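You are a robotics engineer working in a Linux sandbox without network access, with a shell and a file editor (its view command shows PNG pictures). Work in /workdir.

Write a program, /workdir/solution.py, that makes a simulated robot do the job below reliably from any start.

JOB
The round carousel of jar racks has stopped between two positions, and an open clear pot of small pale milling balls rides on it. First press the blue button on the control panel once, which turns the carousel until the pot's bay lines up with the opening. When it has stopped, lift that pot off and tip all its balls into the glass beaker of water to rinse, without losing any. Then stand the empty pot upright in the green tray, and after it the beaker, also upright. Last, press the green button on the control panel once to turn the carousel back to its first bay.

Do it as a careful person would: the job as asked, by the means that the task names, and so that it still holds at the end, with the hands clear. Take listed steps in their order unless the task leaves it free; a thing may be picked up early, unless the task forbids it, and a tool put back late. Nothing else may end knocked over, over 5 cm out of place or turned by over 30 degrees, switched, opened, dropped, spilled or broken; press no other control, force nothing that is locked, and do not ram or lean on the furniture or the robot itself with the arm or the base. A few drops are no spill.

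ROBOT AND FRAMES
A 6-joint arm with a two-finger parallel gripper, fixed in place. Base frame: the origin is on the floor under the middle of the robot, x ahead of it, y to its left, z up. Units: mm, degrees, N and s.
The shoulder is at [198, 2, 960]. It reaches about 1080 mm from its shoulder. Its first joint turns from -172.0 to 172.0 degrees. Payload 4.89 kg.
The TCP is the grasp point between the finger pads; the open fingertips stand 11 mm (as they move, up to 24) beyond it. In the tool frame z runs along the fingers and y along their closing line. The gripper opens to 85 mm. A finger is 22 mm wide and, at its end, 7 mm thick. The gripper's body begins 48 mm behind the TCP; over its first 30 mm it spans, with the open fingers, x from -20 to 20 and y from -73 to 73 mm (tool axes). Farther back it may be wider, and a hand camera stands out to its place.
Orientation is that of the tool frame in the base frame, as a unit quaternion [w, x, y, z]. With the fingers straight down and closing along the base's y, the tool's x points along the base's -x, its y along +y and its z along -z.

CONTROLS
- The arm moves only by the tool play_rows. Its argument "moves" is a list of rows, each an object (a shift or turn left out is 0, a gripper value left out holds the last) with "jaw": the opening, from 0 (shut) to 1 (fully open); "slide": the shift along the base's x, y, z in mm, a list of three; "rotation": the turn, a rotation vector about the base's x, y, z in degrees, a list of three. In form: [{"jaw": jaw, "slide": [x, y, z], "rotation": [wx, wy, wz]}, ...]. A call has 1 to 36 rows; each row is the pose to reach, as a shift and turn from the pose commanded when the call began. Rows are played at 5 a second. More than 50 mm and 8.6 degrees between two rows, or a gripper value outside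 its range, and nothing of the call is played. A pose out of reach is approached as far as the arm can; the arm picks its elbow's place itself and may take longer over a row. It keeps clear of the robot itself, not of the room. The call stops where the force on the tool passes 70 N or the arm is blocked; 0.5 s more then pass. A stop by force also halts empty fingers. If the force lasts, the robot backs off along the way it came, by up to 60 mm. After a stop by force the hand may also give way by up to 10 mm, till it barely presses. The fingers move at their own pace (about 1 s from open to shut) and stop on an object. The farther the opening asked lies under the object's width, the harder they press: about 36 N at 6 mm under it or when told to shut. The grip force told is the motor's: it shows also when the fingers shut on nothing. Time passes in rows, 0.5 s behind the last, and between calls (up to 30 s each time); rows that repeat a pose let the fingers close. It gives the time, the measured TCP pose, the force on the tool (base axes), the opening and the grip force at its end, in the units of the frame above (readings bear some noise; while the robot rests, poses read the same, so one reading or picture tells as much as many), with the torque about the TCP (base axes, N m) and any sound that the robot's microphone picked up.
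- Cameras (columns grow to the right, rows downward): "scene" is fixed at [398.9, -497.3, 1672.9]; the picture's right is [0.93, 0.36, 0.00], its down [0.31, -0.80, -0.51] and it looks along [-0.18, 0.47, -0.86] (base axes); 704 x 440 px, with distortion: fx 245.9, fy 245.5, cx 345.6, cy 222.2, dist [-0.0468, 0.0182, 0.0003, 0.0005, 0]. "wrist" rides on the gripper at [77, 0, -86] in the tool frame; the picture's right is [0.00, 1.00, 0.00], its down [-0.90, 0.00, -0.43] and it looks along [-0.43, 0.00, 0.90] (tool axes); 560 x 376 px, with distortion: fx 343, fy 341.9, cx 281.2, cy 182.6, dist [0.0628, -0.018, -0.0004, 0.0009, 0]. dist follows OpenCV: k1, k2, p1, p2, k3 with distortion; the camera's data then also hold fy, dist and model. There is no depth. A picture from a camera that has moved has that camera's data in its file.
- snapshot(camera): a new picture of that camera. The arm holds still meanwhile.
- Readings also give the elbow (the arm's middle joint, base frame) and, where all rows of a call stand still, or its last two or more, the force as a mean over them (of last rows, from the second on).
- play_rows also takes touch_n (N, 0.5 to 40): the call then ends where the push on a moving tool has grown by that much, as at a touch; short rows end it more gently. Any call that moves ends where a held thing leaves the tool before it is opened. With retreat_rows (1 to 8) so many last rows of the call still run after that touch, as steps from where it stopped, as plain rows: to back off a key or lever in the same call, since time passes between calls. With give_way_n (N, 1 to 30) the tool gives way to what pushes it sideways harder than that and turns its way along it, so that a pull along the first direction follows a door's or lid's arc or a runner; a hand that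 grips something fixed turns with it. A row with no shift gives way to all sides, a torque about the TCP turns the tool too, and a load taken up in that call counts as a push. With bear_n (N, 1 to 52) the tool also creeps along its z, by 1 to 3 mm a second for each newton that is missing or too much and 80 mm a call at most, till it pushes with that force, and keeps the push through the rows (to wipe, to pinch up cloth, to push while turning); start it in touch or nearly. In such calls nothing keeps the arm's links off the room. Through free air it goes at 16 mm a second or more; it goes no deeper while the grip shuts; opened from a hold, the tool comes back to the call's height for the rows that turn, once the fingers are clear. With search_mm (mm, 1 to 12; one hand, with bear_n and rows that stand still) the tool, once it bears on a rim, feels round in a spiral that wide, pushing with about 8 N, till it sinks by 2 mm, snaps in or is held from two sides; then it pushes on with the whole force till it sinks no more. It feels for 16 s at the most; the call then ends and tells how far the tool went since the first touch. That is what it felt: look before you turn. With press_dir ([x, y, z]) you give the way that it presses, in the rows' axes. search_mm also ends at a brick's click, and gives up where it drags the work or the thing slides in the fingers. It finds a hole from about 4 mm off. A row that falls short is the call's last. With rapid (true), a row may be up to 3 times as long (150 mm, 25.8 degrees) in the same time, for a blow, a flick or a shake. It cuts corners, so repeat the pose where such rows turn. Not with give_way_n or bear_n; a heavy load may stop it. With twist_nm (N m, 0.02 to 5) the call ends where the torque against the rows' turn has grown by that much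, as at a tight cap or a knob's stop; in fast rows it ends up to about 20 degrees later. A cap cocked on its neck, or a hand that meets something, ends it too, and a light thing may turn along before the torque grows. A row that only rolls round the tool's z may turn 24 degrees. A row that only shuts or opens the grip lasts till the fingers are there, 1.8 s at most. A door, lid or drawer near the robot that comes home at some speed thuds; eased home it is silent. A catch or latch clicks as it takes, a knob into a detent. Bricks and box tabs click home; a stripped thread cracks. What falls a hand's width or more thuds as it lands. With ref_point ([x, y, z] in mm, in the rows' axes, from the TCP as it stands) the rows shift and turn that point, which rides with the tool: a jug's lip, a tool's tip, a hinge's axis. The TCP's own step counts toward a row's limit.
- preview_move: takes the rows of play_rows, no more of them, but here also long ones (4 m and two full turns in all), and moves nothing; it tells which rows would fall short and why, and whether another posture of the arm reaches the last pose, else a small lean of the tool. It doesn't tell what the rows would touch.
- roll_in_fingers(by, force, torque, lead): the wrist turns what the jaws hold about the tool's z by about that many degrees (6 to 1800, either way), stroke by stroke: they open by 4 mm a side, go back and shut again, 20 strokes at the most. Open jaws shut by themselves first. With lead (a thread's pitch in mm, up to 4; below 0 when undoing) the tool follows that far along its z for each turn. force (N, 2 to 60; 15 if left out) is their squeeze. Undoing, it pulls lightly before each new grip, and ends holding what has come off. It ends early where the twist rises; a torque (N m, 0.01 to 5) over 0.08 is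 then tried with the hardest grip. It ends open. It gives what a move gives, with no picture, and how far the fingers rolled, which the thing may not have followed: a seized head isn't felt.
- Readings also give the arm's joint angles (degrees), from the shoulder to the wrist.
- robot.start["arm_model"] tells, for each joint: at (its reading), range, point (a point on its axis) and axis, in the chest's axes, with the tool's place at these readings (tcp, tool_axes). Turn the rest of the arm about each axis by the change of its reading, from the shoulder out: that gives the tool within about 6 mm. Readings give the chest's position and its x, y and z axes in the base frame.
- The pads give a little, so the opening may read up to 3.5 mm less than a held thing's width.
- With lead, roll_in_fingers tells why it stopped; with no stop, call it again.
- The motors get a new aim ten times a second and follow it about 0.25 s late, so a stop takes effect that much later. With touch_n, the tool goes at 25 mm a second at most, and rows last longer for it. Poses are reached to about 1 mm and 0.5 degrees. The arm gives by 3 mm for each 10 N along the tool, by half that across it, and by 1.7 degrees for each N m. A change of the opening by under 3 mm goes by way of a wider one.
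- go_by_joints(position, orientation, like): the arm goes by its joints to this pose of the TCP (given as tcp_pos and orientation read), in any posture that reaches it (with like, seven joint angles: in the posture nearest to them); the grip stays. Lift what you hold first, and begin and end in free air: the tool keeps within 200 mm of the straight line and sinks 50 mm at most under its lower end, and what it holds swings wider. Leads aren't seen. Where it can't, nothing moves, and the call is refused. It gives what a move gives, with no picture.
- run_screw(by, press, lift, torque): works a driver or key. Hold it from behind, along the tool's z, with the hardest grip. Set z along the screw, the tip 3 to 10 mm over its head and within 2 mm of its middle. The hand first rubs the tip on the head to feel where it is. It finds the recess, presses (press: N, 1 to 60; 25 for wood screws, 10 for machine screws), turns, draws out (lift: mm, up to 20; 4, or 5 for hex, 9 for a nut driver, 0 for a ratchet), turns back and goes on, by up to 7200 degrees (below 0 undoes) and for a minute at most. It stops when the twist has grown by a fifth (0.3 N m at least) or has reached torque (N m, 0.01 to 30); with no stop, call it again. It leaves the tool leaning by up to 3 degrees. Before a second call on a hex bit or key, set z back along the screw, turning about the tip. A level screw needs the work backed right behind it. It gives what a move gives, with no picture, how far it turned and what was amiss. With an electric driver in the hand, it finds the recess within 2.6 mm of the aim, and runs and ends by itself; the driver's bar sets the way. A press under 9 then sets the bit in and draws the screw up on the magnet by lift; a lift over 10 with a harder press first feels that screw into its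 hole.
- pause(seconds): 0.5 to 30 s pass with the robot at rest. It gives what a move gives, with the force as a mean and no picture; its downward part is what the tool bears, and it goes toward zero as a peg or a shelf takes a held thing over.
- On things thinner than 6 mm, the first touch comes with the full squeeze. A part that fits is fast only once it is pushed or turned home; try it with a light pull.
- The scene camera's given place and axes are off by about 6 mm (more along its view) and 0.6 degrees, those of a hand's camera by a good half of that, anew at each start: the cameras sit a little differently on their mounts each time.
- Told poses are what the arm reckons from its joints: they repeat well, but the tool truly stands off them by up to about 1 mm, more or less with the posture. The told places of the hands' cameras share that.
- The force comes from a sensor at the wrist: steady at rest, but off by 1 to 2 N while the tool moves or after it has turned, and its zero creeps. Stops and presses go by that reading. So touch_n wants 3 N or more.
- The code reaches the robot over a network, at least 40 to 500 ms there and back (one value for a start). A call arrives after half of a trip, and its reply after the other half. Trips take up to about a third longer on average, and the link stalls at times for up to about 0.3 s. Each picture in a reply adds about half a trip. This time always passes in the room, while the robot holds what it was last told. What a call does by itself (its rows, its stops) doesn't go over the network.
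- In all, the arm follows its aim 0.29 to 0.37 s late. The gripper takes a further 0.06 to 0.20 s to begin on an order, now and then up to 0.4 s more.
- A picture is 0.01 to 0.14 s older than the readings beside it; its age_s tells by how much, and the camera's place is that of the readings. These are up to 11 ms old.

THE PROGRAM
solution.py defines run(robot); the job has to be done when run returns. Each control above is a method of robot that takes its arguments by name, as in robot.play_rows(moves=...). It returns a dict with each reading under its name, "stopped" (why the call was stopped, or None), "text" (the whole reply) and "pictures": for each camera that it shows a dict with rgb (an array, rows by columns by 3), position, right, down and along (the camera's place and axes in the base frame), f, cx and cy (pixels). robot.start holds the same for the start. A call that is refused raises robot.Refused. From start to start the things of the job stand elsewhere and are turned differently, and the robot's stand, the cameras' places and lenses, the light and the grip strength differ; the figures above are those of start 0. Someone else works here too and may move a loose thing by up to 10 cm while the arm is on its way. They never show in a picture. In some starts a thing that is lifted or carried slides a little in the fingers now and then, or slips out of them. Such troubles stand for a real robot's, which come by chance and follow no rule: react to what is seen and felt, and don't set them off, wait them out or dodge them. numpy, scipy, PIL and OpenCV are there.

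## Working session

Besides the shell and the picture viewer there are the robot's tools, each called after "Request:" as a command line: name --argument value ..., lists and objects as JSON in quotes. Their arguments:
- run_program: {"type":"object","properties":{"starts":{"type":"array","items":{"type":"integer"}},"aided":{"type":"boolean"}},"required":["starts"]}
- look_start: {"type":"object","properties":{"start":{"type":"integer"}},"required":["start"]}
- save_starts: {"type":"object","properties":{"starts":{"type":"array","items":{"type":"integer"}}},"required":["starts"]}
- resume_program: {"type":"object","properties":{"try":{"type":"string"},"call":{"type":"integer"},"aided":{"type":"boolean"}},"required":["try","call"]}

Start 0 reads:
time_s: 0.0
tcp_pos: [199.0, -441.8, 1308.8]
orientation: [0.0, 0.0, 1.0, -0.001]
wrist_force: [0.0, 0.0, 0.0]
moment: [0.0, 0.0, 0.0]
grip_width: 85.3
grasp_force: 0.0
joint angles: [-89.3, -1.6, 0.0, 66.6, 65.0, 90.0, -89.4]
elbow: [66.9, 11.9, 1385.0]
chest position: [-0.1, 0.1, 960.0]
chest axes: [[1.0, -0.0002, 0.0], [0.0002, 1.0, 0.0], [0.0, 0.0, 1.0]]
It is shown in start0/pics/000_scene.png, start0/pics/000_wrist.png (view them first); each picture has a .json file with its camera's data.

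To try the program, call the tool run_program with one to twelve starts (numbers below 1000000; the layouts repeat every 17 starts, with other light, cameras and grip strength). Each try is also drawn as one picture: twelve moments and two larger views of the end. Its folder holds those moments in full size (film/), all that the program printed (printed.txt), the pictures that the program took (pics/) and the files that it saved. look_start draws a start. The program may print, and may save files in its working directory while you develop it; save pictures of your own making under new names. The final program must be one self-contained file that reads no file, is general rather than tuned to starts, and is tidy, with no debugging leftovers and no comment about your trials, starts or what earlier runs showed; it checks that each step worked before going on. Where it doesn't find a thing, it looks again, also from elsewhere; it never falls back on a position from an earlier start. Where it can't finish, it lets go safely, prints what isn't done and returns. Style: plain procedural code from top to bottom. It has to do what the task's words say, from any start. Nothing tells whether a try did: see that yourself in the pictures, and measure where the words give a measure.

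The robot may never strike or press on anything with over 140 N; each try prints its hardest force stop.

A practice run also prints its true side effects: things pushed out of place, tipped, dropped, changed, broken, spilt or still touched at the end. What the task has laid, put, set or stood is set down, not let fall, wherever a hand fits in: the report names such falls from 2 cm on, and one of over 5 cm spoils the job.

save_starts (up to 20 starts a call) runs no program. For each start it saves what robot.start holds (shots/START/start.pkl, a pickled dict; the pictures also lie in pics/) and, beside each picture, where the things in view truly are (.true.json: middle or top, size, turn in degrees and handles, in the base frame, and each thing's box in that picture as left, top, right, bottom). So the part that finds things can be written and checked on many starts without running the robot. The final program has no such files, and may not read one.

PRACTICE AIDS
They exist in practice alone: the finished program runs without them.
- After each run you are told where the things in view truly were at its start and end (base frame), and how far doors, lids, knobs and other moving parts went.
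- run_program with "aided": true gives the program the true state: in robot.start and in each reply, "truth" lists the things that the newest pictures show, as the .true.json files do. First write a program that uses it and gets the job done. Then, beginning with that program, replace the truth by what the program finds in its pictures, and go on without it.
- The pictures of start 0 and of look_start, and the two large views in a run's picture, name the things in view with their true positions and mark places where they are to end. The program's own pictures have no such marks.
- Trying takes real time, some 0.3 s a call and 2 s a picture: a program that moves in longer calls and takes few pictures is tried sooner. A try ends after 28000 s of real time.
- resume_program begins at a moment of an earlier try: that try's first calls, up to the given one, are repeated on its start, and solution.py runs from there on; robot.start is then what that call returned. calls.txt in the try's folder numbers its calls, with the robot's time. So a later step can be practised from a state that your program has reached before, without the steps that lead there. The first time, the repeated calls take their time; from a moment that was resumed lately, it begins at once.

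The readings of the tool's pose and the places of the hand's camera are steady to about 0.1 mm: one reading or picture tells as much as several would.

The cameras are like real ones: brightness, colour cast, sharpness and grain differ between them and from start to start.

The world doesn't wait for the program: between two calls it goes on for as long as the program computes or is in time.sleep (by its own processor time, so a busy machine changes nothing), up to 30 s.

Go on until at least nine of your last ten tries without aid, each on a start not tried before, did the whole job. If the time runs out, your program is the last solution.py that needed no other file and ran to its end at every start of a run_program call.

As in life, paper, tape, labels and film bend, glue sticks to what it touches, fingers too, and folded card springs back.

```bash
cd /workdir; ls -laR . | head -50; cat start0/pics/*.json; nproc; free -g; python3 -c "import sys, numpy, scipy, cv2, PIL; print(sys.version, numpy.__version__, scipy.__version__, cv2.__version__, PIL.__version__)"
```

```text
.:
total 16
drwxr-xr-x  4 agent agent 4096 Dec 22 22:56 .
drwxr-xr-x 22 root  root  4096 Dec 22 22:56 ..
drwxr-xr-x  2 agent agent 4096 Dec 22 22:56 pics
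drwxr-xr-x  3 agent agent 4096 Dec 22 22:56 start0

./pics:
total 8
drwxr-xr-x 2 agent agent 4096 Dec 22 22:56 .
drwxr-xr-x 4 agent agent 4096 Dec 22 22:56 ..

./start0:
total 12
drwxr-xr-x 3 agent agent 4096 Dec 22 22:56 .
drwxr-xr-x 4 agent agent 4096 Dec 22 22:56 ..
drwxr-xr-x 2 agent agent 4096 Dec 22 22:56 pics

./start0/pics:
total 800
drwxr-xr-x 2 agent agent   4096 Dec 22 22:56 .
drwxr-xr-x 3 agent agent   4096 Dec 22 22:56 ..
-rw-r--r-- 1 agent agent    273 Jan  1  1970 000_scene.json
-rw-r--r-- 1 agent agent 508271 Jan  1  1970 000_scene.png
-rw-r--r-- 1 agent agent    272 Jan  1  1970 000_wrist.json
-rw-r--r-- 1 agent agent 290074 Jan  1  1970 000_wrist.png
{"position": [398.9, -497.3, 1672.9], "right": [0.9316, 0.3634, 0.0], "down": [0.3129, -0.8024, -0.5082], "along": [-0.1847, 0.4735, -0.8612], "f": 245.9, "cx": 345.6, "cy": 222.2, "fy": 245.5, "dist": [-0.0468, 0.0182, 0.0003, 0.0005, 0], "model": "radial", "age_s": 0.02}{"position": [123.2, -441.8, 1394.9], "right": [0.0012, 1.0, -0.0018], "down": [0.903, -0.0003, 0.4297], "along": [0.4297, -0.0021, -0.903], "f": 343.0, "cx": 281.2, "cy": 182.6, "fy": 341.9, "dist": [0.0628, -0.018, -0.0004, 0.0009, 0], "model": "radial", "age_s": 0.033}2
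               total        used        free      shared  buff/cache   available
Mem:               3           0           3           0           0           3
Swap:              0           0           0
3.13.15 (main, Aug  5 2026, 12:25:43) [GCC 15.3.0] 2.3.5 1.16.1 4.12.0 12.3.0
```

View /workdir/start0/pics/000_scene.png

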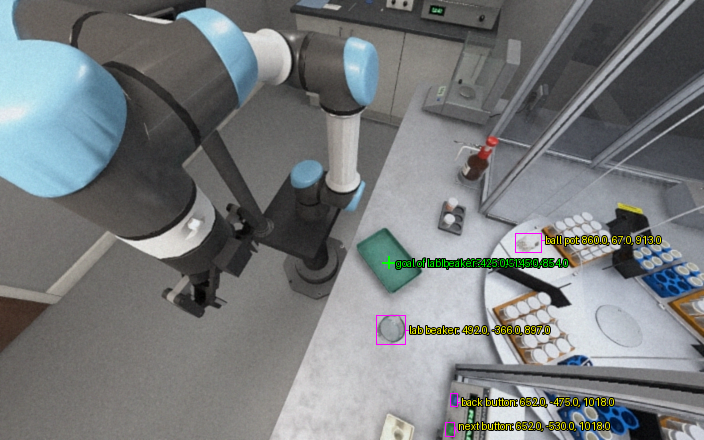

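View /workdir/start0/pics/000_wrist.png

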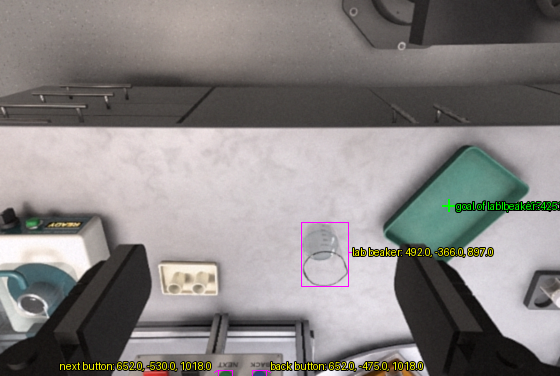

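Request:
save_starts --starts '[0,1,2,3,4,5,6,7,8,9,10,11,12,13,14,15,16]'

```text
shots/0: start.pkl, pics/000_scene.true.json, pics/000_wrist.true.json
shots/1: start.pkl, pics/000_scene.true.json, pics/000_wrist.true.json
shots/2: start.pkl, pics/000_scene.true.json, pics/000_wrist.true.json
shots/3: start.pkl, pics/000_scene.true.json, pics/000_wrist.true.json
shots/4: start.pkl, pics/000_scene.true.json, pics/000_wrist.true.json
shots/5: start.pkl, pics/000_scene.true.json, pics/000_wrist.true.json
shots/6: start.pkl, pics/000_scene.true.json, pics/000_wrist.true.json
shots/7: start.pkl, pics/000_scene.true.json, pics/000_wrist.true.json
shots/8: start.pkl, pics/000_scene.true.json, pics/000_wrist.true.json
shots/9: start.pkl, pics/000_scene.true.json, pics/000_wrist.true.json
shots/10: start.pkl, pics/000_scene.true.json, pics/000_wrist.true.json
shots/11: start.pkl, pics/000_scene.true.json, pics/000_wrist.true.json
shots/12: start.pkl, pics/000_scene.true.json, pics/000_wrist.true.json
shots/13: start.pkl, pics/000_scene.true.json, pics/000_wrist.true.json
shots/14: start.pkl, pics/000_scene.true.json, pics/000_wrist.true.json
shots/15: start.pkl, pics/000_scene.true.json, pics/000_wrist.true.json
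shots/16: start.pkl, pics/000_scene.true.json, pics/000_wrist.true.json
```

```bash
cd /workdir; ls -R shots/0; cat shots/0/pics/*.true.json; python3 -c "
import pickle
d=pickle.load(open('shots/0/start.pkl','rb'))
for k,v in d.items():
    if k=='pictures':
        for c,p in v.items():
            print(c,{a:(b.shape if hasattr(b,'shape') else b) for a,b in p.items()})
    else: print(k,repr(v))
"
```

```text
shots/0:
pics
start.pkl

shots/0/pics:
000_scene.json
000_scene.png
000_scene.true.json
000_wrist.json
000_wrist.png
000_wrist.true.json
{"time_s": 0.0, "things": [{"name": "back button", "centre": [652.0, -475.0, 1018.0], "handles": [[647.0, -475.0, 1018.0]], "moves": "slides", "axis": [1.0, 0.0, 0.0], "now": -0.0, "shut_open": [0.0, 4.0], "box": [450, 393, 457, 406]}, {"name": "ball pot", "centre": [860.0, 67.0, 913.0], "size": [48.0, 48.0, 60.0], "yaw": 49.0, "tilt": 0, "foot_top_z": [883.0, 943.0], "box": [515, 233, 541, 252]}, {"name": "lab beaker", "centre": [492.0, -366.0, 897.0], "size": [75.0, 71.0, 95.0], "yaw": -101.0, "tilt": 0, "foot_top_z": [850.0, 945.0], "box": [376, 315, 405, 344]}, {"name": "jar tray", "top": [425.0, -145.0, 854.0], "size": [196.0, 126.0], "yaw": -35.0}, {"name": "next button", "centre": [652.0, -530.0, 1018.0], "handles": [[647.0, -530.0, 1018.0]], "moves": "slides", "axis": [1.0, 0.0, 0.0], "now": -0.0, "shut_open": [0.0, 4.0], "box": [445, 422, 454, 436]}]}{"time_s": 0.0, "things": [{"name": "back button", "centre": [652.0, -475.0, 1018.0], "handles": [[647.0, -475.0, 1018.0]], "moves": "slides", "axis": [1.0, 0.0, 0.0], "now": -0.0, "shut_open": [0.0, 4.0], "box": [252, 370, 266, 377]}, {"name": "ball pot", "centre": [860.0, 67.0, 913.0], "size": [48.0, 48.0, 60.0], "yaw": 49.0, "tilt": 0, "foot_top_z": [883.0, 943.0]}, {"name":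 "lab beaker", "centre": [492.0, -366.0, 897.0], "size": [75.0, 71.0, 95.0], "yaw": -101.0, "tilt": 0, "foot_top_z": [850.0, 945.0], "box": [301, 222, 348, 286]}, {"name": "jar tray", "top": [425.0, -145.0, 854.0], "size": [196.0, 126.0], "yaw": -35.0}, {"name": "next button", "centre": [652.0, -530.0, 1018.0], "handles": [[647.0, -530.0, 1018.0]], "moves": "slides", "axis": [1.0, 0.0, 0.0], "now": -0.0, "shut_open": [0.0, 4.0], "box": [218, 370, 232, 377]}]}stopped None
text 'time_s: 0.0\ntcp_pos: [199.0, -441.8, 1308.8]\norientation: [0.0, 0.0, 1.0, -0.001]\nwrist_force: [0.0, 0.0, 0.0]\nmoment: [0.0, 0.0, 0.0]\ngrip_width: 85.3\ngrasp_force: 0.0\njoint angles: [-89.3, -1.6, 0.0, 66.6, 65.0, 90.0, -89.4]\nelbow: [66.9, 11.9, 1385.0]\nchest position: [-0.1, 0.1, 960.0]\nchest axes: [[1.0, -0.0002, 0.0], [0.0002, 1.0, 0.0], [0.0, 0.0, 1.0]]'
time_s 0.0
tcp_pos [199.0, -441.8, 1308.8]
orientation [0.0, 0.0, 1.0, -0.001]
wrist_force [0.0, 0.0, 0.0]
moment [0.0, 0.0, 0.0]
grip_width 85.3
grasp_force 0.0
joint angles [-89.3, -1.6, 0.0, 66.6, 65.0, 90.0, -89.4]
elbow [66.9, 11.9, 1385.0]
chest position [-0.1, 0.1, 960.0]
chest axes [[1.0, -0.0002, 0.0], [0.0002, 1.0, 0.0], [0.0, 0.0, 1.0]]
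scene {'position': (3,), 'right': (3,), 'down': (3,), 'along': (3,), 'f': 245.9, 'cx': 345.6, 'cy': 222.2, 'fy': 245.5, 'dist': (5,), 'model': 'radial', 'age_s': 0.02, 'rgb': (440, 704, 3)}
wrist {'position': (3,), 'right': (3,), 'down': (3,), 'along': (3,), 'f': 343.0, 'cx': 281.2, 'cy': 182.6, 'fy': 341.9, 'dist': (5,), 'model': 'radial', 'age_s': 0.033, 'rgb': (376, 560, 3)}
arm_model {'at': [-89.35, -1.64, 0.0, 66.6, 65.01, 89.98, -89.36], 'range': [[-170.0, 170.0], [-95.0, 112.0], [0.0, 0.0], [2.0, 164.0], [-66.0, 273.0], [-170.0, 170.0], [-175.0, 175.0]], 'point': [[60.0, 0.0, 0.0], [198.0, 1.6, 0.0], [198.0, 1.6, 0.0], [66.9, 12.2, 424.8], [70.9, -342.9, 590.8], [197.9, -341.4, 590.8], [199.1, -441.5, 490.9]], 'axis': [[0.0, 0.0, 1.0], [0.9999, 0.0114, 0.0], [0.0, 0.0, 0.0], [0.9999, 0.0114, 0.0], [-0.9999, -0.0114, 0.0], [-0.0114, 0.9999, -0.0009], [0.0004, -0.0009, -1.0]], 'slides': [False, False, False, False, False, False, False], 'tcp': [199.1, -441.7, 348.8], 'tool_axes': [[-1.0, -0.0002, -0.0004], [-0.0002, 1.0, -0.0009], [0.0004, -0.0009, -1.0]]}
```

```bash
cd /workdir; cat > tab.py <<'E'
import pickle,json,sys
for s in range(17):
    d=pickle.load(open(f'shots/{s}/start.pkl','rb'))
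    T={}
    for c in ('scene','wrist'):
        for t in json.load(open(f'shots/{s}/pics/000_{c}.true.json'))['things']:
            T.setdefault(t['name'],t)
    p=d['pictures']['scene']
    print(s,d['tcp_pos'],d['orientation'],d['chest position'],d['joint angles'],p['position'],p['along'],p['f'],d['pictures']['wrist']['f'])
    for n,t in T.items(): print('    ',n,{k:v for k,v in t.items() if k not in('name','box','moves','now','shut_open','tilt','handles')})
E
python3 tab.py
python3 -c "
from PIL import Image
for k,(a,b) in enumerate([(0,6),(6,12),(12,17)]):
    W=Image.new('RGB',(704*2,440*3))
    for i,s in enumerate(range(a,b)):
        W.paste(Image.open(f'shots/{s}/pics/000_scene.png'),(704*(i%2),440*(i//2)))
    W.save(f'm{k}.png')
"
```

```text
0 [199.0, -441.8, 1308.8] [0.0, 0.0, 1.0, -0.001] [-0.1, 0.1, 960.0] [-89.3, -1.6, 0.0, 66.6, 65.0, 90.0, -89.4] [ 398.9 -497.3 1672.9] [-0.1847  0.4735 -0.8612] 245.9 343.0
     back button {'centre': [652.0, -475.0, 1018.0], 'axis': [1.0, 0.0, 0.0]}
     ball pot {'centre': [860.0, 67.0, 913.0], 'size': [48.0, 48.0, 60.0], 'yaw': 49.0, 'foot_top_z': [883.0, 943.0]}
     lab beaker {'centre': [492.0, -366.0, 897.0], 'size': [75.0, 71.0, 95.0], 'yaw': -101.0, 'foot_top_z': [850.0, 945.0]}
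     jar tray {'top': [425.0, -145.0, 854.0], 'size': [196.0, 126.0], 'yaw': -35.0}
     next button {'centre': [652.0, -530.0, 1018.0], 'axis': [1.0, 0.0, 0.0]}
1 [53.7, -471.7, 1226.1] [0.0, 0.0, 1.0, 0.0] [0.1, 0.1, 960.0] [-107.3, -4.1, 0.0, 81.7, 77.6, 90.0, -107.2] [ 398.8 -499.5 1672.3] [-0.1977  0.081  -0.9769] 285.2 343.0
     back button {'centre': [652.0, -575.0, 1018.0], 'axis': [1.0, 0.0, 0.0]}
     ball pot {'centre': [860.0, -66.0, 913.0], 'size': [48.0, 48.0, 60.0], 'yaw': 172.0, 'foot_top_z': [883.0, 943.0]}
     lab beaker {'centre': [504.0, -590.0, 897.0], 'size': [75.0, 71.0, 95.0], 'yaw': 129.0, 'foot_top_z': [850.0, 945.0]}
     jar tray {'top': [448.0, -381.0, 854.0], 'size': [196.0, 126.0], 'yaw': 123.0}
     next button {'centre': [652.0, -630.0, 1018.0], 'axis': [1.0, 0.0, 0.0]}
2 [377.5, -91.8, 1298.5] [-0.001, -0.001, 1.0, 0.0] [0.1, 0.0, 960.1] [-40.0, -20.0, 0.0, 82.4, 62.4, 90.0, -40.1] [ 400.5 -497.7 1672.7] [ 0.0818  0.3976 -0.9139] 308.5 343.0
     back button {'centre': [652.0, -525.0, 1018.0], 'axis': [1.0, 0.0, 0.0]}
     ball pot {'centre': [848.0, -3.0, 913.0], 'size': [48.0, 48.0, 60.0], 'yaw': 166.0, 'foot_top_z': [883.0, 943.0]}
     lab beaker {'centre': [398.0, -388.0, 897.0], 'size': [75.0, 71.0, 95.0], 'yaw': -157.0, 'foot_top_z': [850.0, 945.0]}
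     jar tray {'top': [404.0, -99.0, 854.0], 'size': [196.0, 126.0], 'yaw': -67.0}
     next button {'centre': [652.0, -580.0, 1018.0], 'axis': [1.0, 0.0, 0.0]}
3 [318.3, -351.0, 1224.1] [0.0, 0.0, 1.0, -0.001] [-0.1, -0.0, 960.0] [-71.5, -9.2, 0.0, 86.5, 77.4, 90.1, -71.6] [ 402.1 -647.4 1513.2] [ 0.359   0.4392 -0.8235] 328.6 343.0
     back button {'centre': [602.0, -575.0, 1018.0], 'axis': [1.0, 0.0, 0.0]}
     ball pot {'centre': [811.0, -51.0, 913.0], 'size': [48.0, 48.0, 60.0], 'yaw': -50.0, 'foot_top_z': [883.0, 943.0]}
     lab beaker {'centre': [320.0, -468.0, 897.0], 'size': [75.0, 71.0, 95.0], 'yaw': -33.0, 'foot_top_z': [850.0, 945.0]}
     jar tray {'top': [552.0, -321.0, 854.0], 'size': [196.0, 126.0], 'yaw': 73.0}
     next button {'centre': [602.0, -630.0, 1018.0], 'axis': [1.0, 0.0, 0.0]}
4 [460.8, -111.2, 1230.6] [0.0, -0.001, 1.0, -0.001] [-0.0, 0.1, 959.9] [-34.3, -11.7, 0.0, 87.5, 75.8, 90.1, -34.3] [  53.3 -496.4 1514.8] [ 0.5778  0.6149 -0.5367] 294.1 343.0
     back button {'centre': [652.0, -525.0, 1018.0], 'axis': [1.0, 0.0, 0.0]}
     ball pot {'centre': [874.0, -12.0, 913.0], 'size': [48.0, 48.0, 60.0], 'yaw': -58.0, 'foot_top_z': [883.0, 943.0]}
     lab beaker {'centre': [434.0, -422.0, 897.0], 'size': [75.0, 71.0, 95.0], 'yaw': 77.0, 'foot_top_z': [850.0, 945.0]}
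     jar tray {'top': [453.0, -161.0, 854.0], 'size': [196.0, 126.0], 'yaw': -140.0}
     next button {'centre': [652.0, -580.0, 1018.0], 'axis': [1.0, 0.0, 0.0]}
     jar lid {'centre': [591.0, 25.0, 901.0], 'size': [37.0, 36.0, 8.0], 'yaw': -50.0, 'foot_top_z': [897.0, 906.0]}
     sample jar {'centre': [591.0, 25.0, 878.0], 'size': [33.0, 33.0, 48.0], 'yaw': -50.0, 'foot_top_z': [854.0, 902.0]}
     slurry jar {'centre': [591.0, 105.0, 878.0], 'size': [33.0, 33.0, 48.0], 'yaw': -90.0, 'foot_top_z': [854.0, 902.0]}
     transfer rack {'centre': [610.0, 65.0, 858.0], 'size': [132.0, 88.0, 16.0], 'yaw': -90.0, 'foot_top_z': [850.0, 865.0]}
5 [385.4, -47.0, 1314.7] [-0.001, 0.0, 1.0, 0.0] [-0.0, 0.0, 959.7] [-32.2, -19.1, 0.0, 79.3, 60.1, 90.0, -32.2] [  52.2 -496.  1514.3] [ 0.3773  0.6839 -0.6244] 286.8 343.0
     back button {'centre': [652.0, -525.0, 1018.0], 'axis': [1.0, 0.0, 0.0]}
     ball pot {'centre': [861.0, -1.0, 913.0], 'size': [48.0, 48.0, 60.0], 'yaw': -50.0, 'foot_top_z': [883.0, 943.0]}
     lab beaker {'centre': [325.0, -388.0, 897.0], 'size': [75.0, 71.0, 95.0], 'yaw': 87.0, 'foot_top_z': [850.0, 945.0]}
     jar tray {'top': [457.0, 12.0, 854.0], 'size': [196.0, 126.0], 'yaw': 106.0}
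     next button {'centre': [652.0, -580.0, 1018.0], 'axis': [1.0, 0.0, 0.0]}
6 [191.4, -337.7, 1265.8] [0.0, 0.0, 1.0, 0.0] [-0.1, -0.0, 960.0] [-90.4, -17.6, 0.0, 86.2, 68.7, 90.0, -90.4] [ 400.4 -498.4 1672.4] [ 0.074   0.2821 -0.9565] 366.3 343.0
     back button {'centre': [702.0, -525.0, 1018.0], 'axis': [1.0, 0.0, 0.0]}
     ball pot {'centre': [906.0, -7.0, 913.0], 'size': [48.0, 48.0, 60.0], 'yaw': -79.0, 'foot_top_z': [883.0, 943.0]}
     lab beaker {'centre': [518.0, -424.0, 897.0], 'size': [75.0, 71.0, 95.0], 'yaw': 66.0, 'foot_top_z': [850.0, 945.0]}
     jar tray {'top': [678.0, -184.0, 854.0], 'size': [196.0, 126.0], 'yaw': 170.0}
     next button {'centre': [702.0, -580.0, 1018.0], 'axis': [1.0, 0.0, 0.0]}
7 [466.0, 29.3, 1283.2] [-0.001, 0.0, 1.0, 0.0] [-0.2, -0.1, 960.0] [-15.1, -10.6, 0.0, 78.5, 67.8, 90.0, -15.1] [ 223.2 -497.8 1673.6] [ 0.5551  0.3758 -0.7421] 379.4 343.0
     back button {'centre': [652.0, -575.0, 1018.0], 'axis': [1.0, 0.0, 0.0]}
     ball pot {'centre': [856.0, -63.0, 913.0], 'size': [48.0, 48.0, 60.0], 'yaw': 60.0, 'foot_top_z': [883.0, 943.0]}
     lab beaker {'centre': [369.0, -210.0, 897.0], 'size': [75.0, 71.0, 95.0], 'yaw': 90.0, 'foot_top_z': [850.0, 945.0]}
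     jar tray {'top': [527.0, -193.0, 854.0], 'size': [196.0, 126.0], 'yaw': -77.0}
     next button {'centre': [652.0, -630.0, 1018.0], 'axis': [1.0, 0.0, 0.0]}
     ethanol pump {'centre': [645.0, 250.0, 1046.0], 'axis': [0.0, 0.0, -1.0]}
     jar lid {'centre': [591.0, 55.0, 901.0], 'size': [37.0, 36.0, 8.0], 'yaw': -90.0, 'foot_top_z': [897.0, 906.0]}
     slurry jar {'centre': [591.0, 55.0, 878.0], 'size': [33.0, 33.0, 48.0], 'yaw': -90.0, 'foot_top_z': [854.0, 902.0]}
     sample jar {'centre': [591.0, -25.0, 878.0], 'size': [33.0, 33.0, 48.0], 'yaw': -50.0, 'foot_top_z': [854.0, 902.0]}
8 [194.4, -411.1, 1261.6] [0.0, 0.0, 1.0, -0.001] [-0.0, 0.1, 960.0] [-89.9, -8.3, 0.0, 80.0, 71.8, 90.0, -89.9] [ 401.  -648.6 1672.4] [ 0.1755  0.2401 -0.9547] 327.2 343.0
     back button {'centre': [602.0, -575.0, 1018.0], 'axis': [1.0, 0.0, 0.0]}
     ball pot {'centre': [825.0, -32.0, 913.0], 'size': [48.0, 48.0, 60.0], 'yaw': -142.0, 'foot_top_z': [883.0, 943.0]}
     lab beaker {'centre': [373.0, -518.0, 897.0], 'size': [75.0, 71.0, 95.0], 'yaw': 157.0, 'foot_top_z': [850.0, 945.0]}
     jar tray {'top': [356.0, -213.0, 854.0], 'size': [196.0, 126.0], 'yaw': -117.0}
     next button {'centre': [602.0, -630.0, 1018.0], 'axis': [1.0, 0.0, 0.0]}
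9 [124.7, -457.4, 1196.0] [0.0, 0.0, 1.0, 0.0] [-0.0, -0.1, 960.0] [-98.8, -6.2, 0.0, 88.1, 81.8, 90.0, -98.8] [ 400.  -647.1 1672.9] [ 0.0055  0.4851 -0.8744] 355.0 343.0
     back button {'centre': [602.0, -575.0, 1018.0], 'axis': [1.0, 0.0, 0.0]}
     ball pot {'centre': [801.0, -64.0, 913.0], 'size': [48.0, 48.0, 60.0], 'yaw': -2.0, 'foot_top_z': [883.0, 943.0]}
     lab beaker {'centre': [350.0, -177.0, 897.0], 'size': [75.0, 71.0, 95.0], 'yaw': 116.0, 'foot_top_z': [850.0, 945.0]}
     jar tray {'top': [568.0, -180.0, 854.0], 'size': [196.0, 126.0], 'yaw': 29.0}
     next button {'centre': [602.0, -630.0, 1018.0], 'axis': [1.0, 0.0, 0.0]}
10 [354.1, -345.7, 1228.2] [0.0, 0.0, 1.0, 0.0] [0.1, 0.1, 959.9] [-66.7, -6.5, 0.0, 83.6, 77.1, 90.0, -66.8] [ 398.5 -647.3 1513. ] [-0.2586  0.4573 -0.8509] 276.2 343.0
     back button {'centre': [602.0, -525.0, 1018.0], 'axis': [1.0, 0.0, 0.0]}
     ball pot {'centre': [811.0, -1.0, 913.0], 'size': [48.0, 48.0, 60.0], 'yaw': -50.0, 'foot_top_z': [883.0, 943.0]}
     lab beaker {'centre': [359.0, -528.0, 897.0], 'size': [75.0, 71.0, 95.0], 'yaw': 151.0, 'foot_top_z': [850.0, 945.0]}
     jar tray {'top': [443.0, -223.0, 854.0], 'size': [196.0, 126.0], 'yaw': 60.0}
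     next button {'centre': [602.0, -580.0, 1018.0], 'axis': [1.0, 0.0, 0.0]}
     cell light switch {'centre': [597.0, -635.0, 1016.0], 'axis': [1.0, 0.0, 0.0], 'pivot': [608.0, -635.0, 1016.0]}
11 [320.7, -218.9, 1314.5] [-0.001, 0.001, 1.0, 0.0] [-0.0, 0.0, 960.0] [-63.2, -17.7, 0.0, 78.4, 60.7, 90.1, -63.1] [ 222.  -497.  1513.3] [ 0.3385  0.505  -0.794 ] 276.3 343.0
     back button {'centre': [652.0, -475.0, 1018.0], 'axis': [1.0, 0.0, 0.0]}
     ball pot {'centre': [848.0, 44.0, 913.0], 'size': [48.0, 48.0, 60.0], 'yaw': -106.0, 'foot_top_z': [883.0, 943.0]}
     lab beaker {'centre': [356.0, -503.0, 897.0], 'size': [75.0, 71.0, 95.0], 'yaw': -85.0, 'foot_top_z': [850.0, 945.0]}
     jar tray {'top': [399.0, -26.0, 854.0], 'size': [196.0, 126.0], 'yaw': 125.0}
     next button {'centre': [652.0, -530.0, 1018.0], 'axis': [1.0, 0.0, 0.0]}
12 [199.9, -430.0, 1265.5] [0.0, 0.0, 1.0, 0.0] [-0.1, 0.1, 960.0] [-89.2, -5.4, 0.0, 76.9, 71.5, 90.0, -89.2] [ 397.7 -648.6 1672.8] [-0.3961  0.234  -0.8879] 255.5 343.0
     back button {'centre': [602.0, -525.0, 1018.0], 'axis': [1.0, 0.0, 0.0]}
     ball pot {'centre': [794.0, -2.0, 913.0], 'size': [48.0, 48.0, 60.0], 'yaw': 78.0, 'foot_top_z': [883.0, 943.0]}
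     lab beaker {'centre': [357.0, -160.0, 897.0], 'size': [75.0, 71.0, 95.0], 'yaw': -110.0, 'foot_top_z': [850.0, 945.0]}
     jar tray {'top': [597.0, -136.0, 854.0], 'size': [196.0, 126.0], 'yaw': -81.0}
     next button {'centre': [602.0, -580.0, 1018.0], 'axis': [1.0, 0.0, 0.0]}
13 [337.4, -191.2, 1291.3] [0.0, 0.0, 1.0, -0.001] [0.1, -0.1, 960.0] [-58.0, -19.7, 0.0, 83.5, 63.9, 90.0, -58.0] [  54.  -498.4 1514.1] [ 0.6926  0.2741 -0.6672] 373.3 343.0
     back button {'centre': [602.0, -575.0, 1018.0], 'axis': [1.0, 0.0, 0.0]}
     ball pot {'centre': [825.0, -37.0, 913.0], 'size': [48.0, 48.0, 60.0], 'yaw': -36.0, 'foot_top_z': [883.0, 943.0]}
     lab beaker {'centre': [295.0, -335.0, 897.0], 'size': [75.0, 71.0, 95.0], 'yaw': 164.0, 'foot_top_z': [850.0, 945.0]}
     jar tray {'top': [518.0, -417.0, 854.0], 'size': [196.0, 126.0], 'yaw': -45.0}
     next button {'centre': [602.0, -630.0, 1018.0], 'axis': [1.0, 0.0, 0.0]}
14 [312.2, -356.5, 1260.7] [0.0, 0.0, 1.0, 0.0] [-0.1, 0.2, 960.1] [-72.6, -7.7, 0.0, 79.6, 71.9, 90.0, -72.6] [ 401.6 -647.1 1513.1] [ 0.2617  0.4908 -0.831 ] 366.5 343.0
     back button {'centre': [702.0, -475.0, 1018.0], 'axis': [1.0, 0.0, 0.0]}
     ball pot {'centre': [922.0, 59.0, 913.0], 'size': [48.0, 48.0, 60.0], 'yaw': -171.0, 'foot_top_z': [883.0, 943.0]}
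     lab beaker {'centre': [508.0, -538.0, 897.0], 'size': [75.0, 71.0, 95.0], 'yaw': 49.0, 'foot_top_z': [850.0, 945.0]}
     jar tray {'top': [465.0, -45.0, 854.0], 'size': [196.0, 126.0], 'yaw': -13.0}
     next button {'centre': [702.0, -530.0, 1018.0], 'axis': [1.0, 0.0, 0.0]}
15 [196.4, -431.3, 1287.7] [0.0, 0.0, 1.0, 0.0] [-0.2, -0.1, 960.0] [-89.7, -4.3, 0.0, 72.4, 68.2, 90.0, -89.7] [ 399.8 -500.1 1672.1] [-0.0207 -0.0067 -0.9998] 290.3 343.0
     back button {'centre': [652.0, -525.0, 1018.0], 'axis': [1.0, 0.0, 0.0]}
     ball pot {'centre': [861.0, -1.0, 913.0], 'size': [48.0, 48.0, 60.0], 'yaw': -50.0, 'foot_top_z': [883.0, 943.0]}
     lab beaker {'centre': [316.0, -274.0, 897.0], 'size': [75.0, 71.0, 95.0], 'yaw': -51.0, 'foot_top_z': [850.0, 945.0]}
     jar tray {'top': [603.0, -301.0, 854.0], 'size': [196.0, 126.0], 'yaw': 20.0}
     next button {'centre': [652.0, -580.0, 1018.0], 'axis': [1.0, 0.0, 0.0]}
16 [468.0, 78.0, 1263.7] [0.001, 0.0, 1.0, 0.0] [-0.1, -0.0, 960.0] [-8.0, -10.6, 0.0, 81.5, 71.0, 90.0, -8.0] [ 399.1 -646.3 1513.6] [-0.1489  0.6369 -0.7564] 267.1 343.0
     back button {'centre': [602.0, -475.0, 1018.0], 'axis': [1.0, 0.0, 0.0]}
     ball pot {'centre': [829.0, 54.0, 913.0], 'size': [48.0, 48.0, 60.0], 'yaw': -8.0, 'foot_top_z': [883.0, 943.0]}
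     lab beaker {'centre': [345.0, -499.0, 897.0], 'size': [75.0, 71.0, 95.0], 'yaw': 92.0, 'foot_top_z': [850.0, 945.0]}
     jar tray {'top': [619.0, -274.0, 854.0], 'size': [196.0, 126.0], 'yaw': -78.0}
     next button {'centre': [602.0, -530.0, 1018.0], 'axis': [1.0, 0.0, 0.0]}
     jar lid {'centre': [541.0, 75.0, 901.0], 'size': [37.0, 36.0, 8.0], 'yaw': -50.0, 'foot_top_z': [897.0, 906.0]}
     ethanol pump {'centre': [595.0, 350.0, 1046.0], 'axis': [0.0, 0.0, -1.0]}
     sample jar {'centre': [541.0, 75.0, 878.0], 'size': [33.0, 33.0, 48.0], 'yaw': -50.0, 'foot_top_z': [854.0, 902.0]}
     slurry jar {'centre': [541.0, 155.0, 878.0], 'size': [33.0, 33.0, 48.0], 'yaw': -90.0, 'foot_top_z': [854.0, 902.0]}
     transfer rack {'centre': [560.0, 115.0, 858.0], 'size': [132.0, 88.0, 16.0], 'yaw': -90.0, 'foot_top_z': [850.0, 865.0]}
```

View /workdir/m0.png

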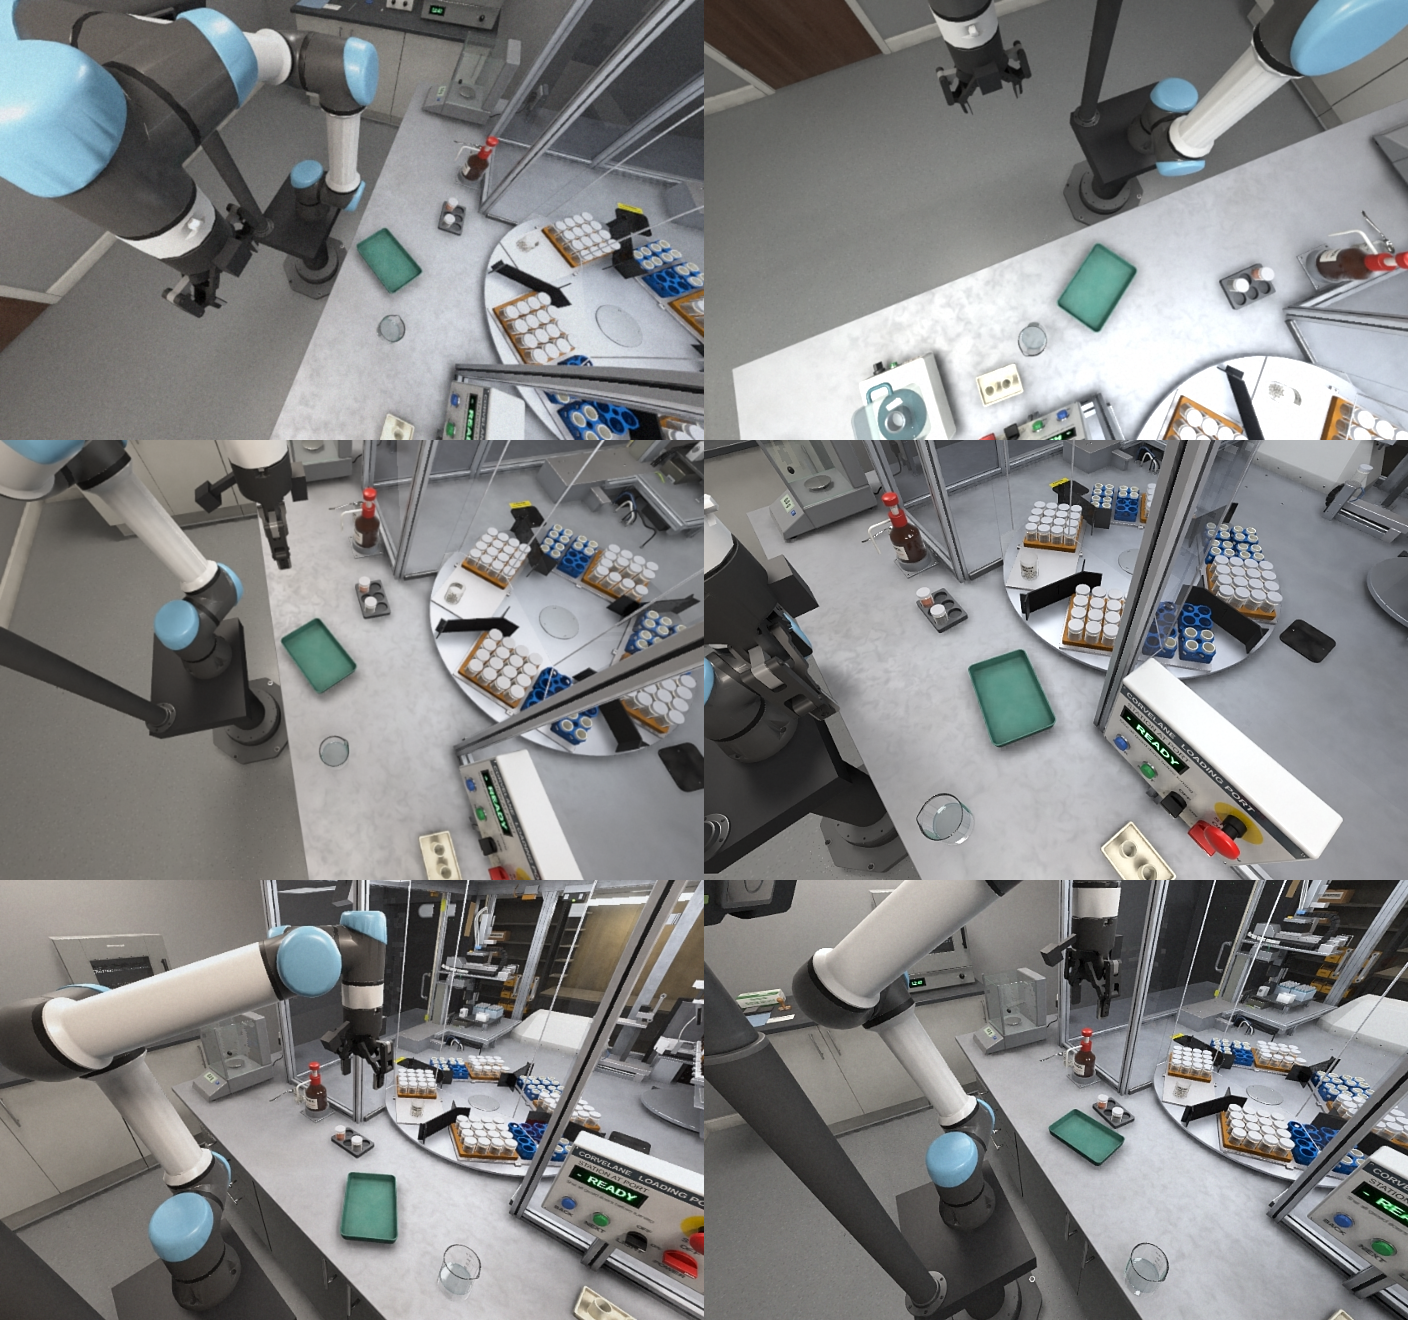

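View /workdir/m1.png

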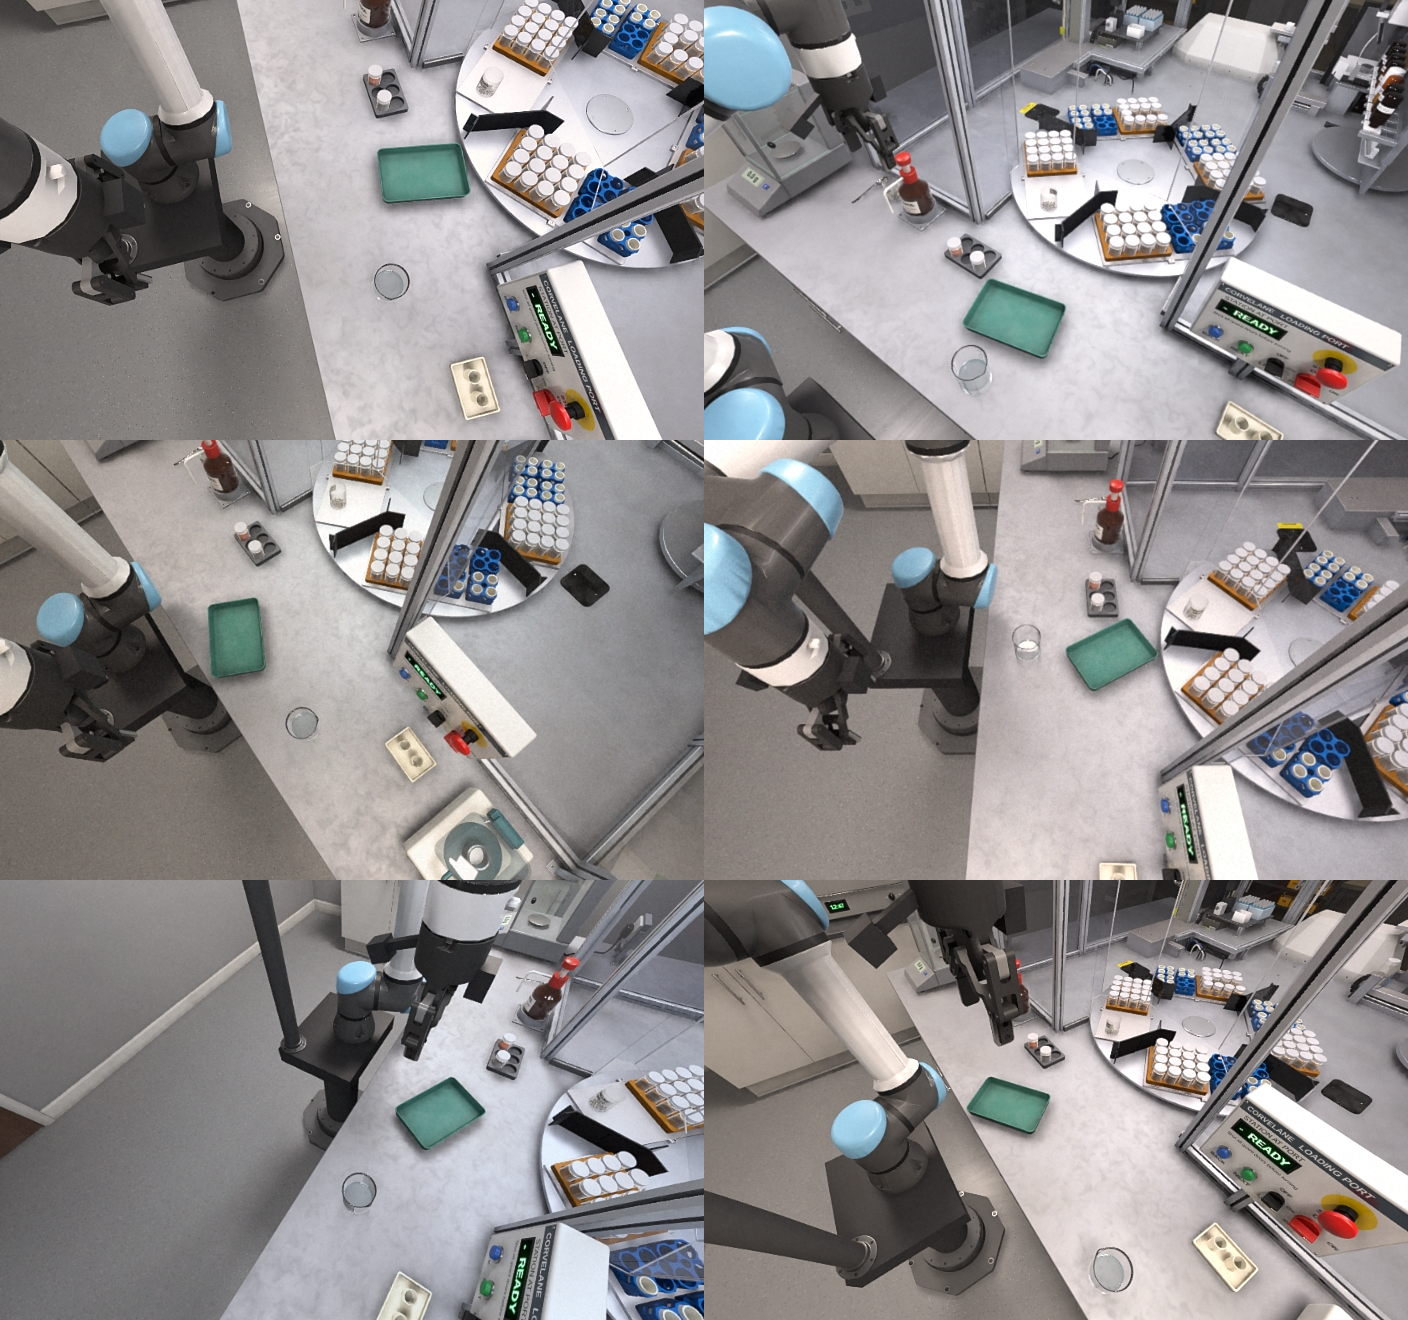

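View /workdir/m2.png

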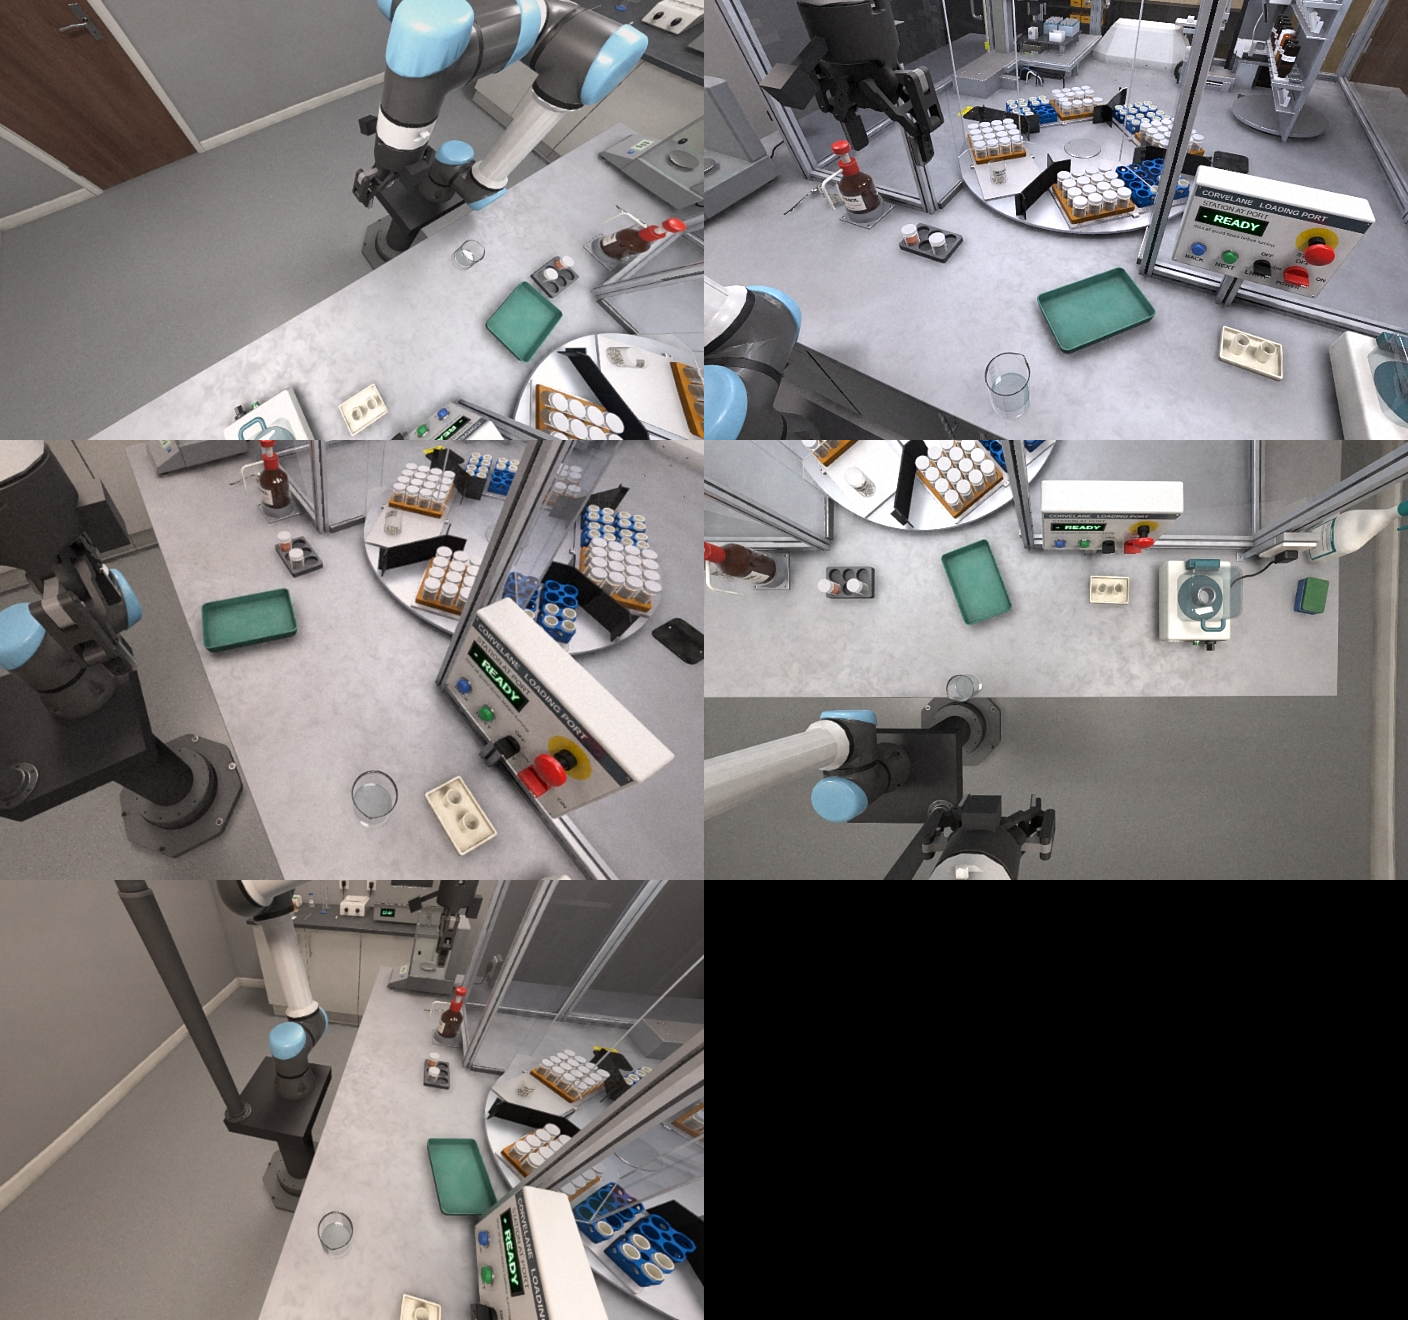

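```bash
cd /workdir; ls
```

```text
m0.png
m1.png
m2.png
pics
shots
start0
tab.py
```

```bash
cd /workdir; python3 -c "
from PIL import Image
W=Image.new('RGB',(1408,1760))
for i,s in enumerate([13,4]):
    W.paste(Image.open(f'shots/{s}/pics/000_scene.png').resize((1408,880),Image.LANCZOS),(0,880*i))
W.save('v.png')
"
```

```text
(no output)
```

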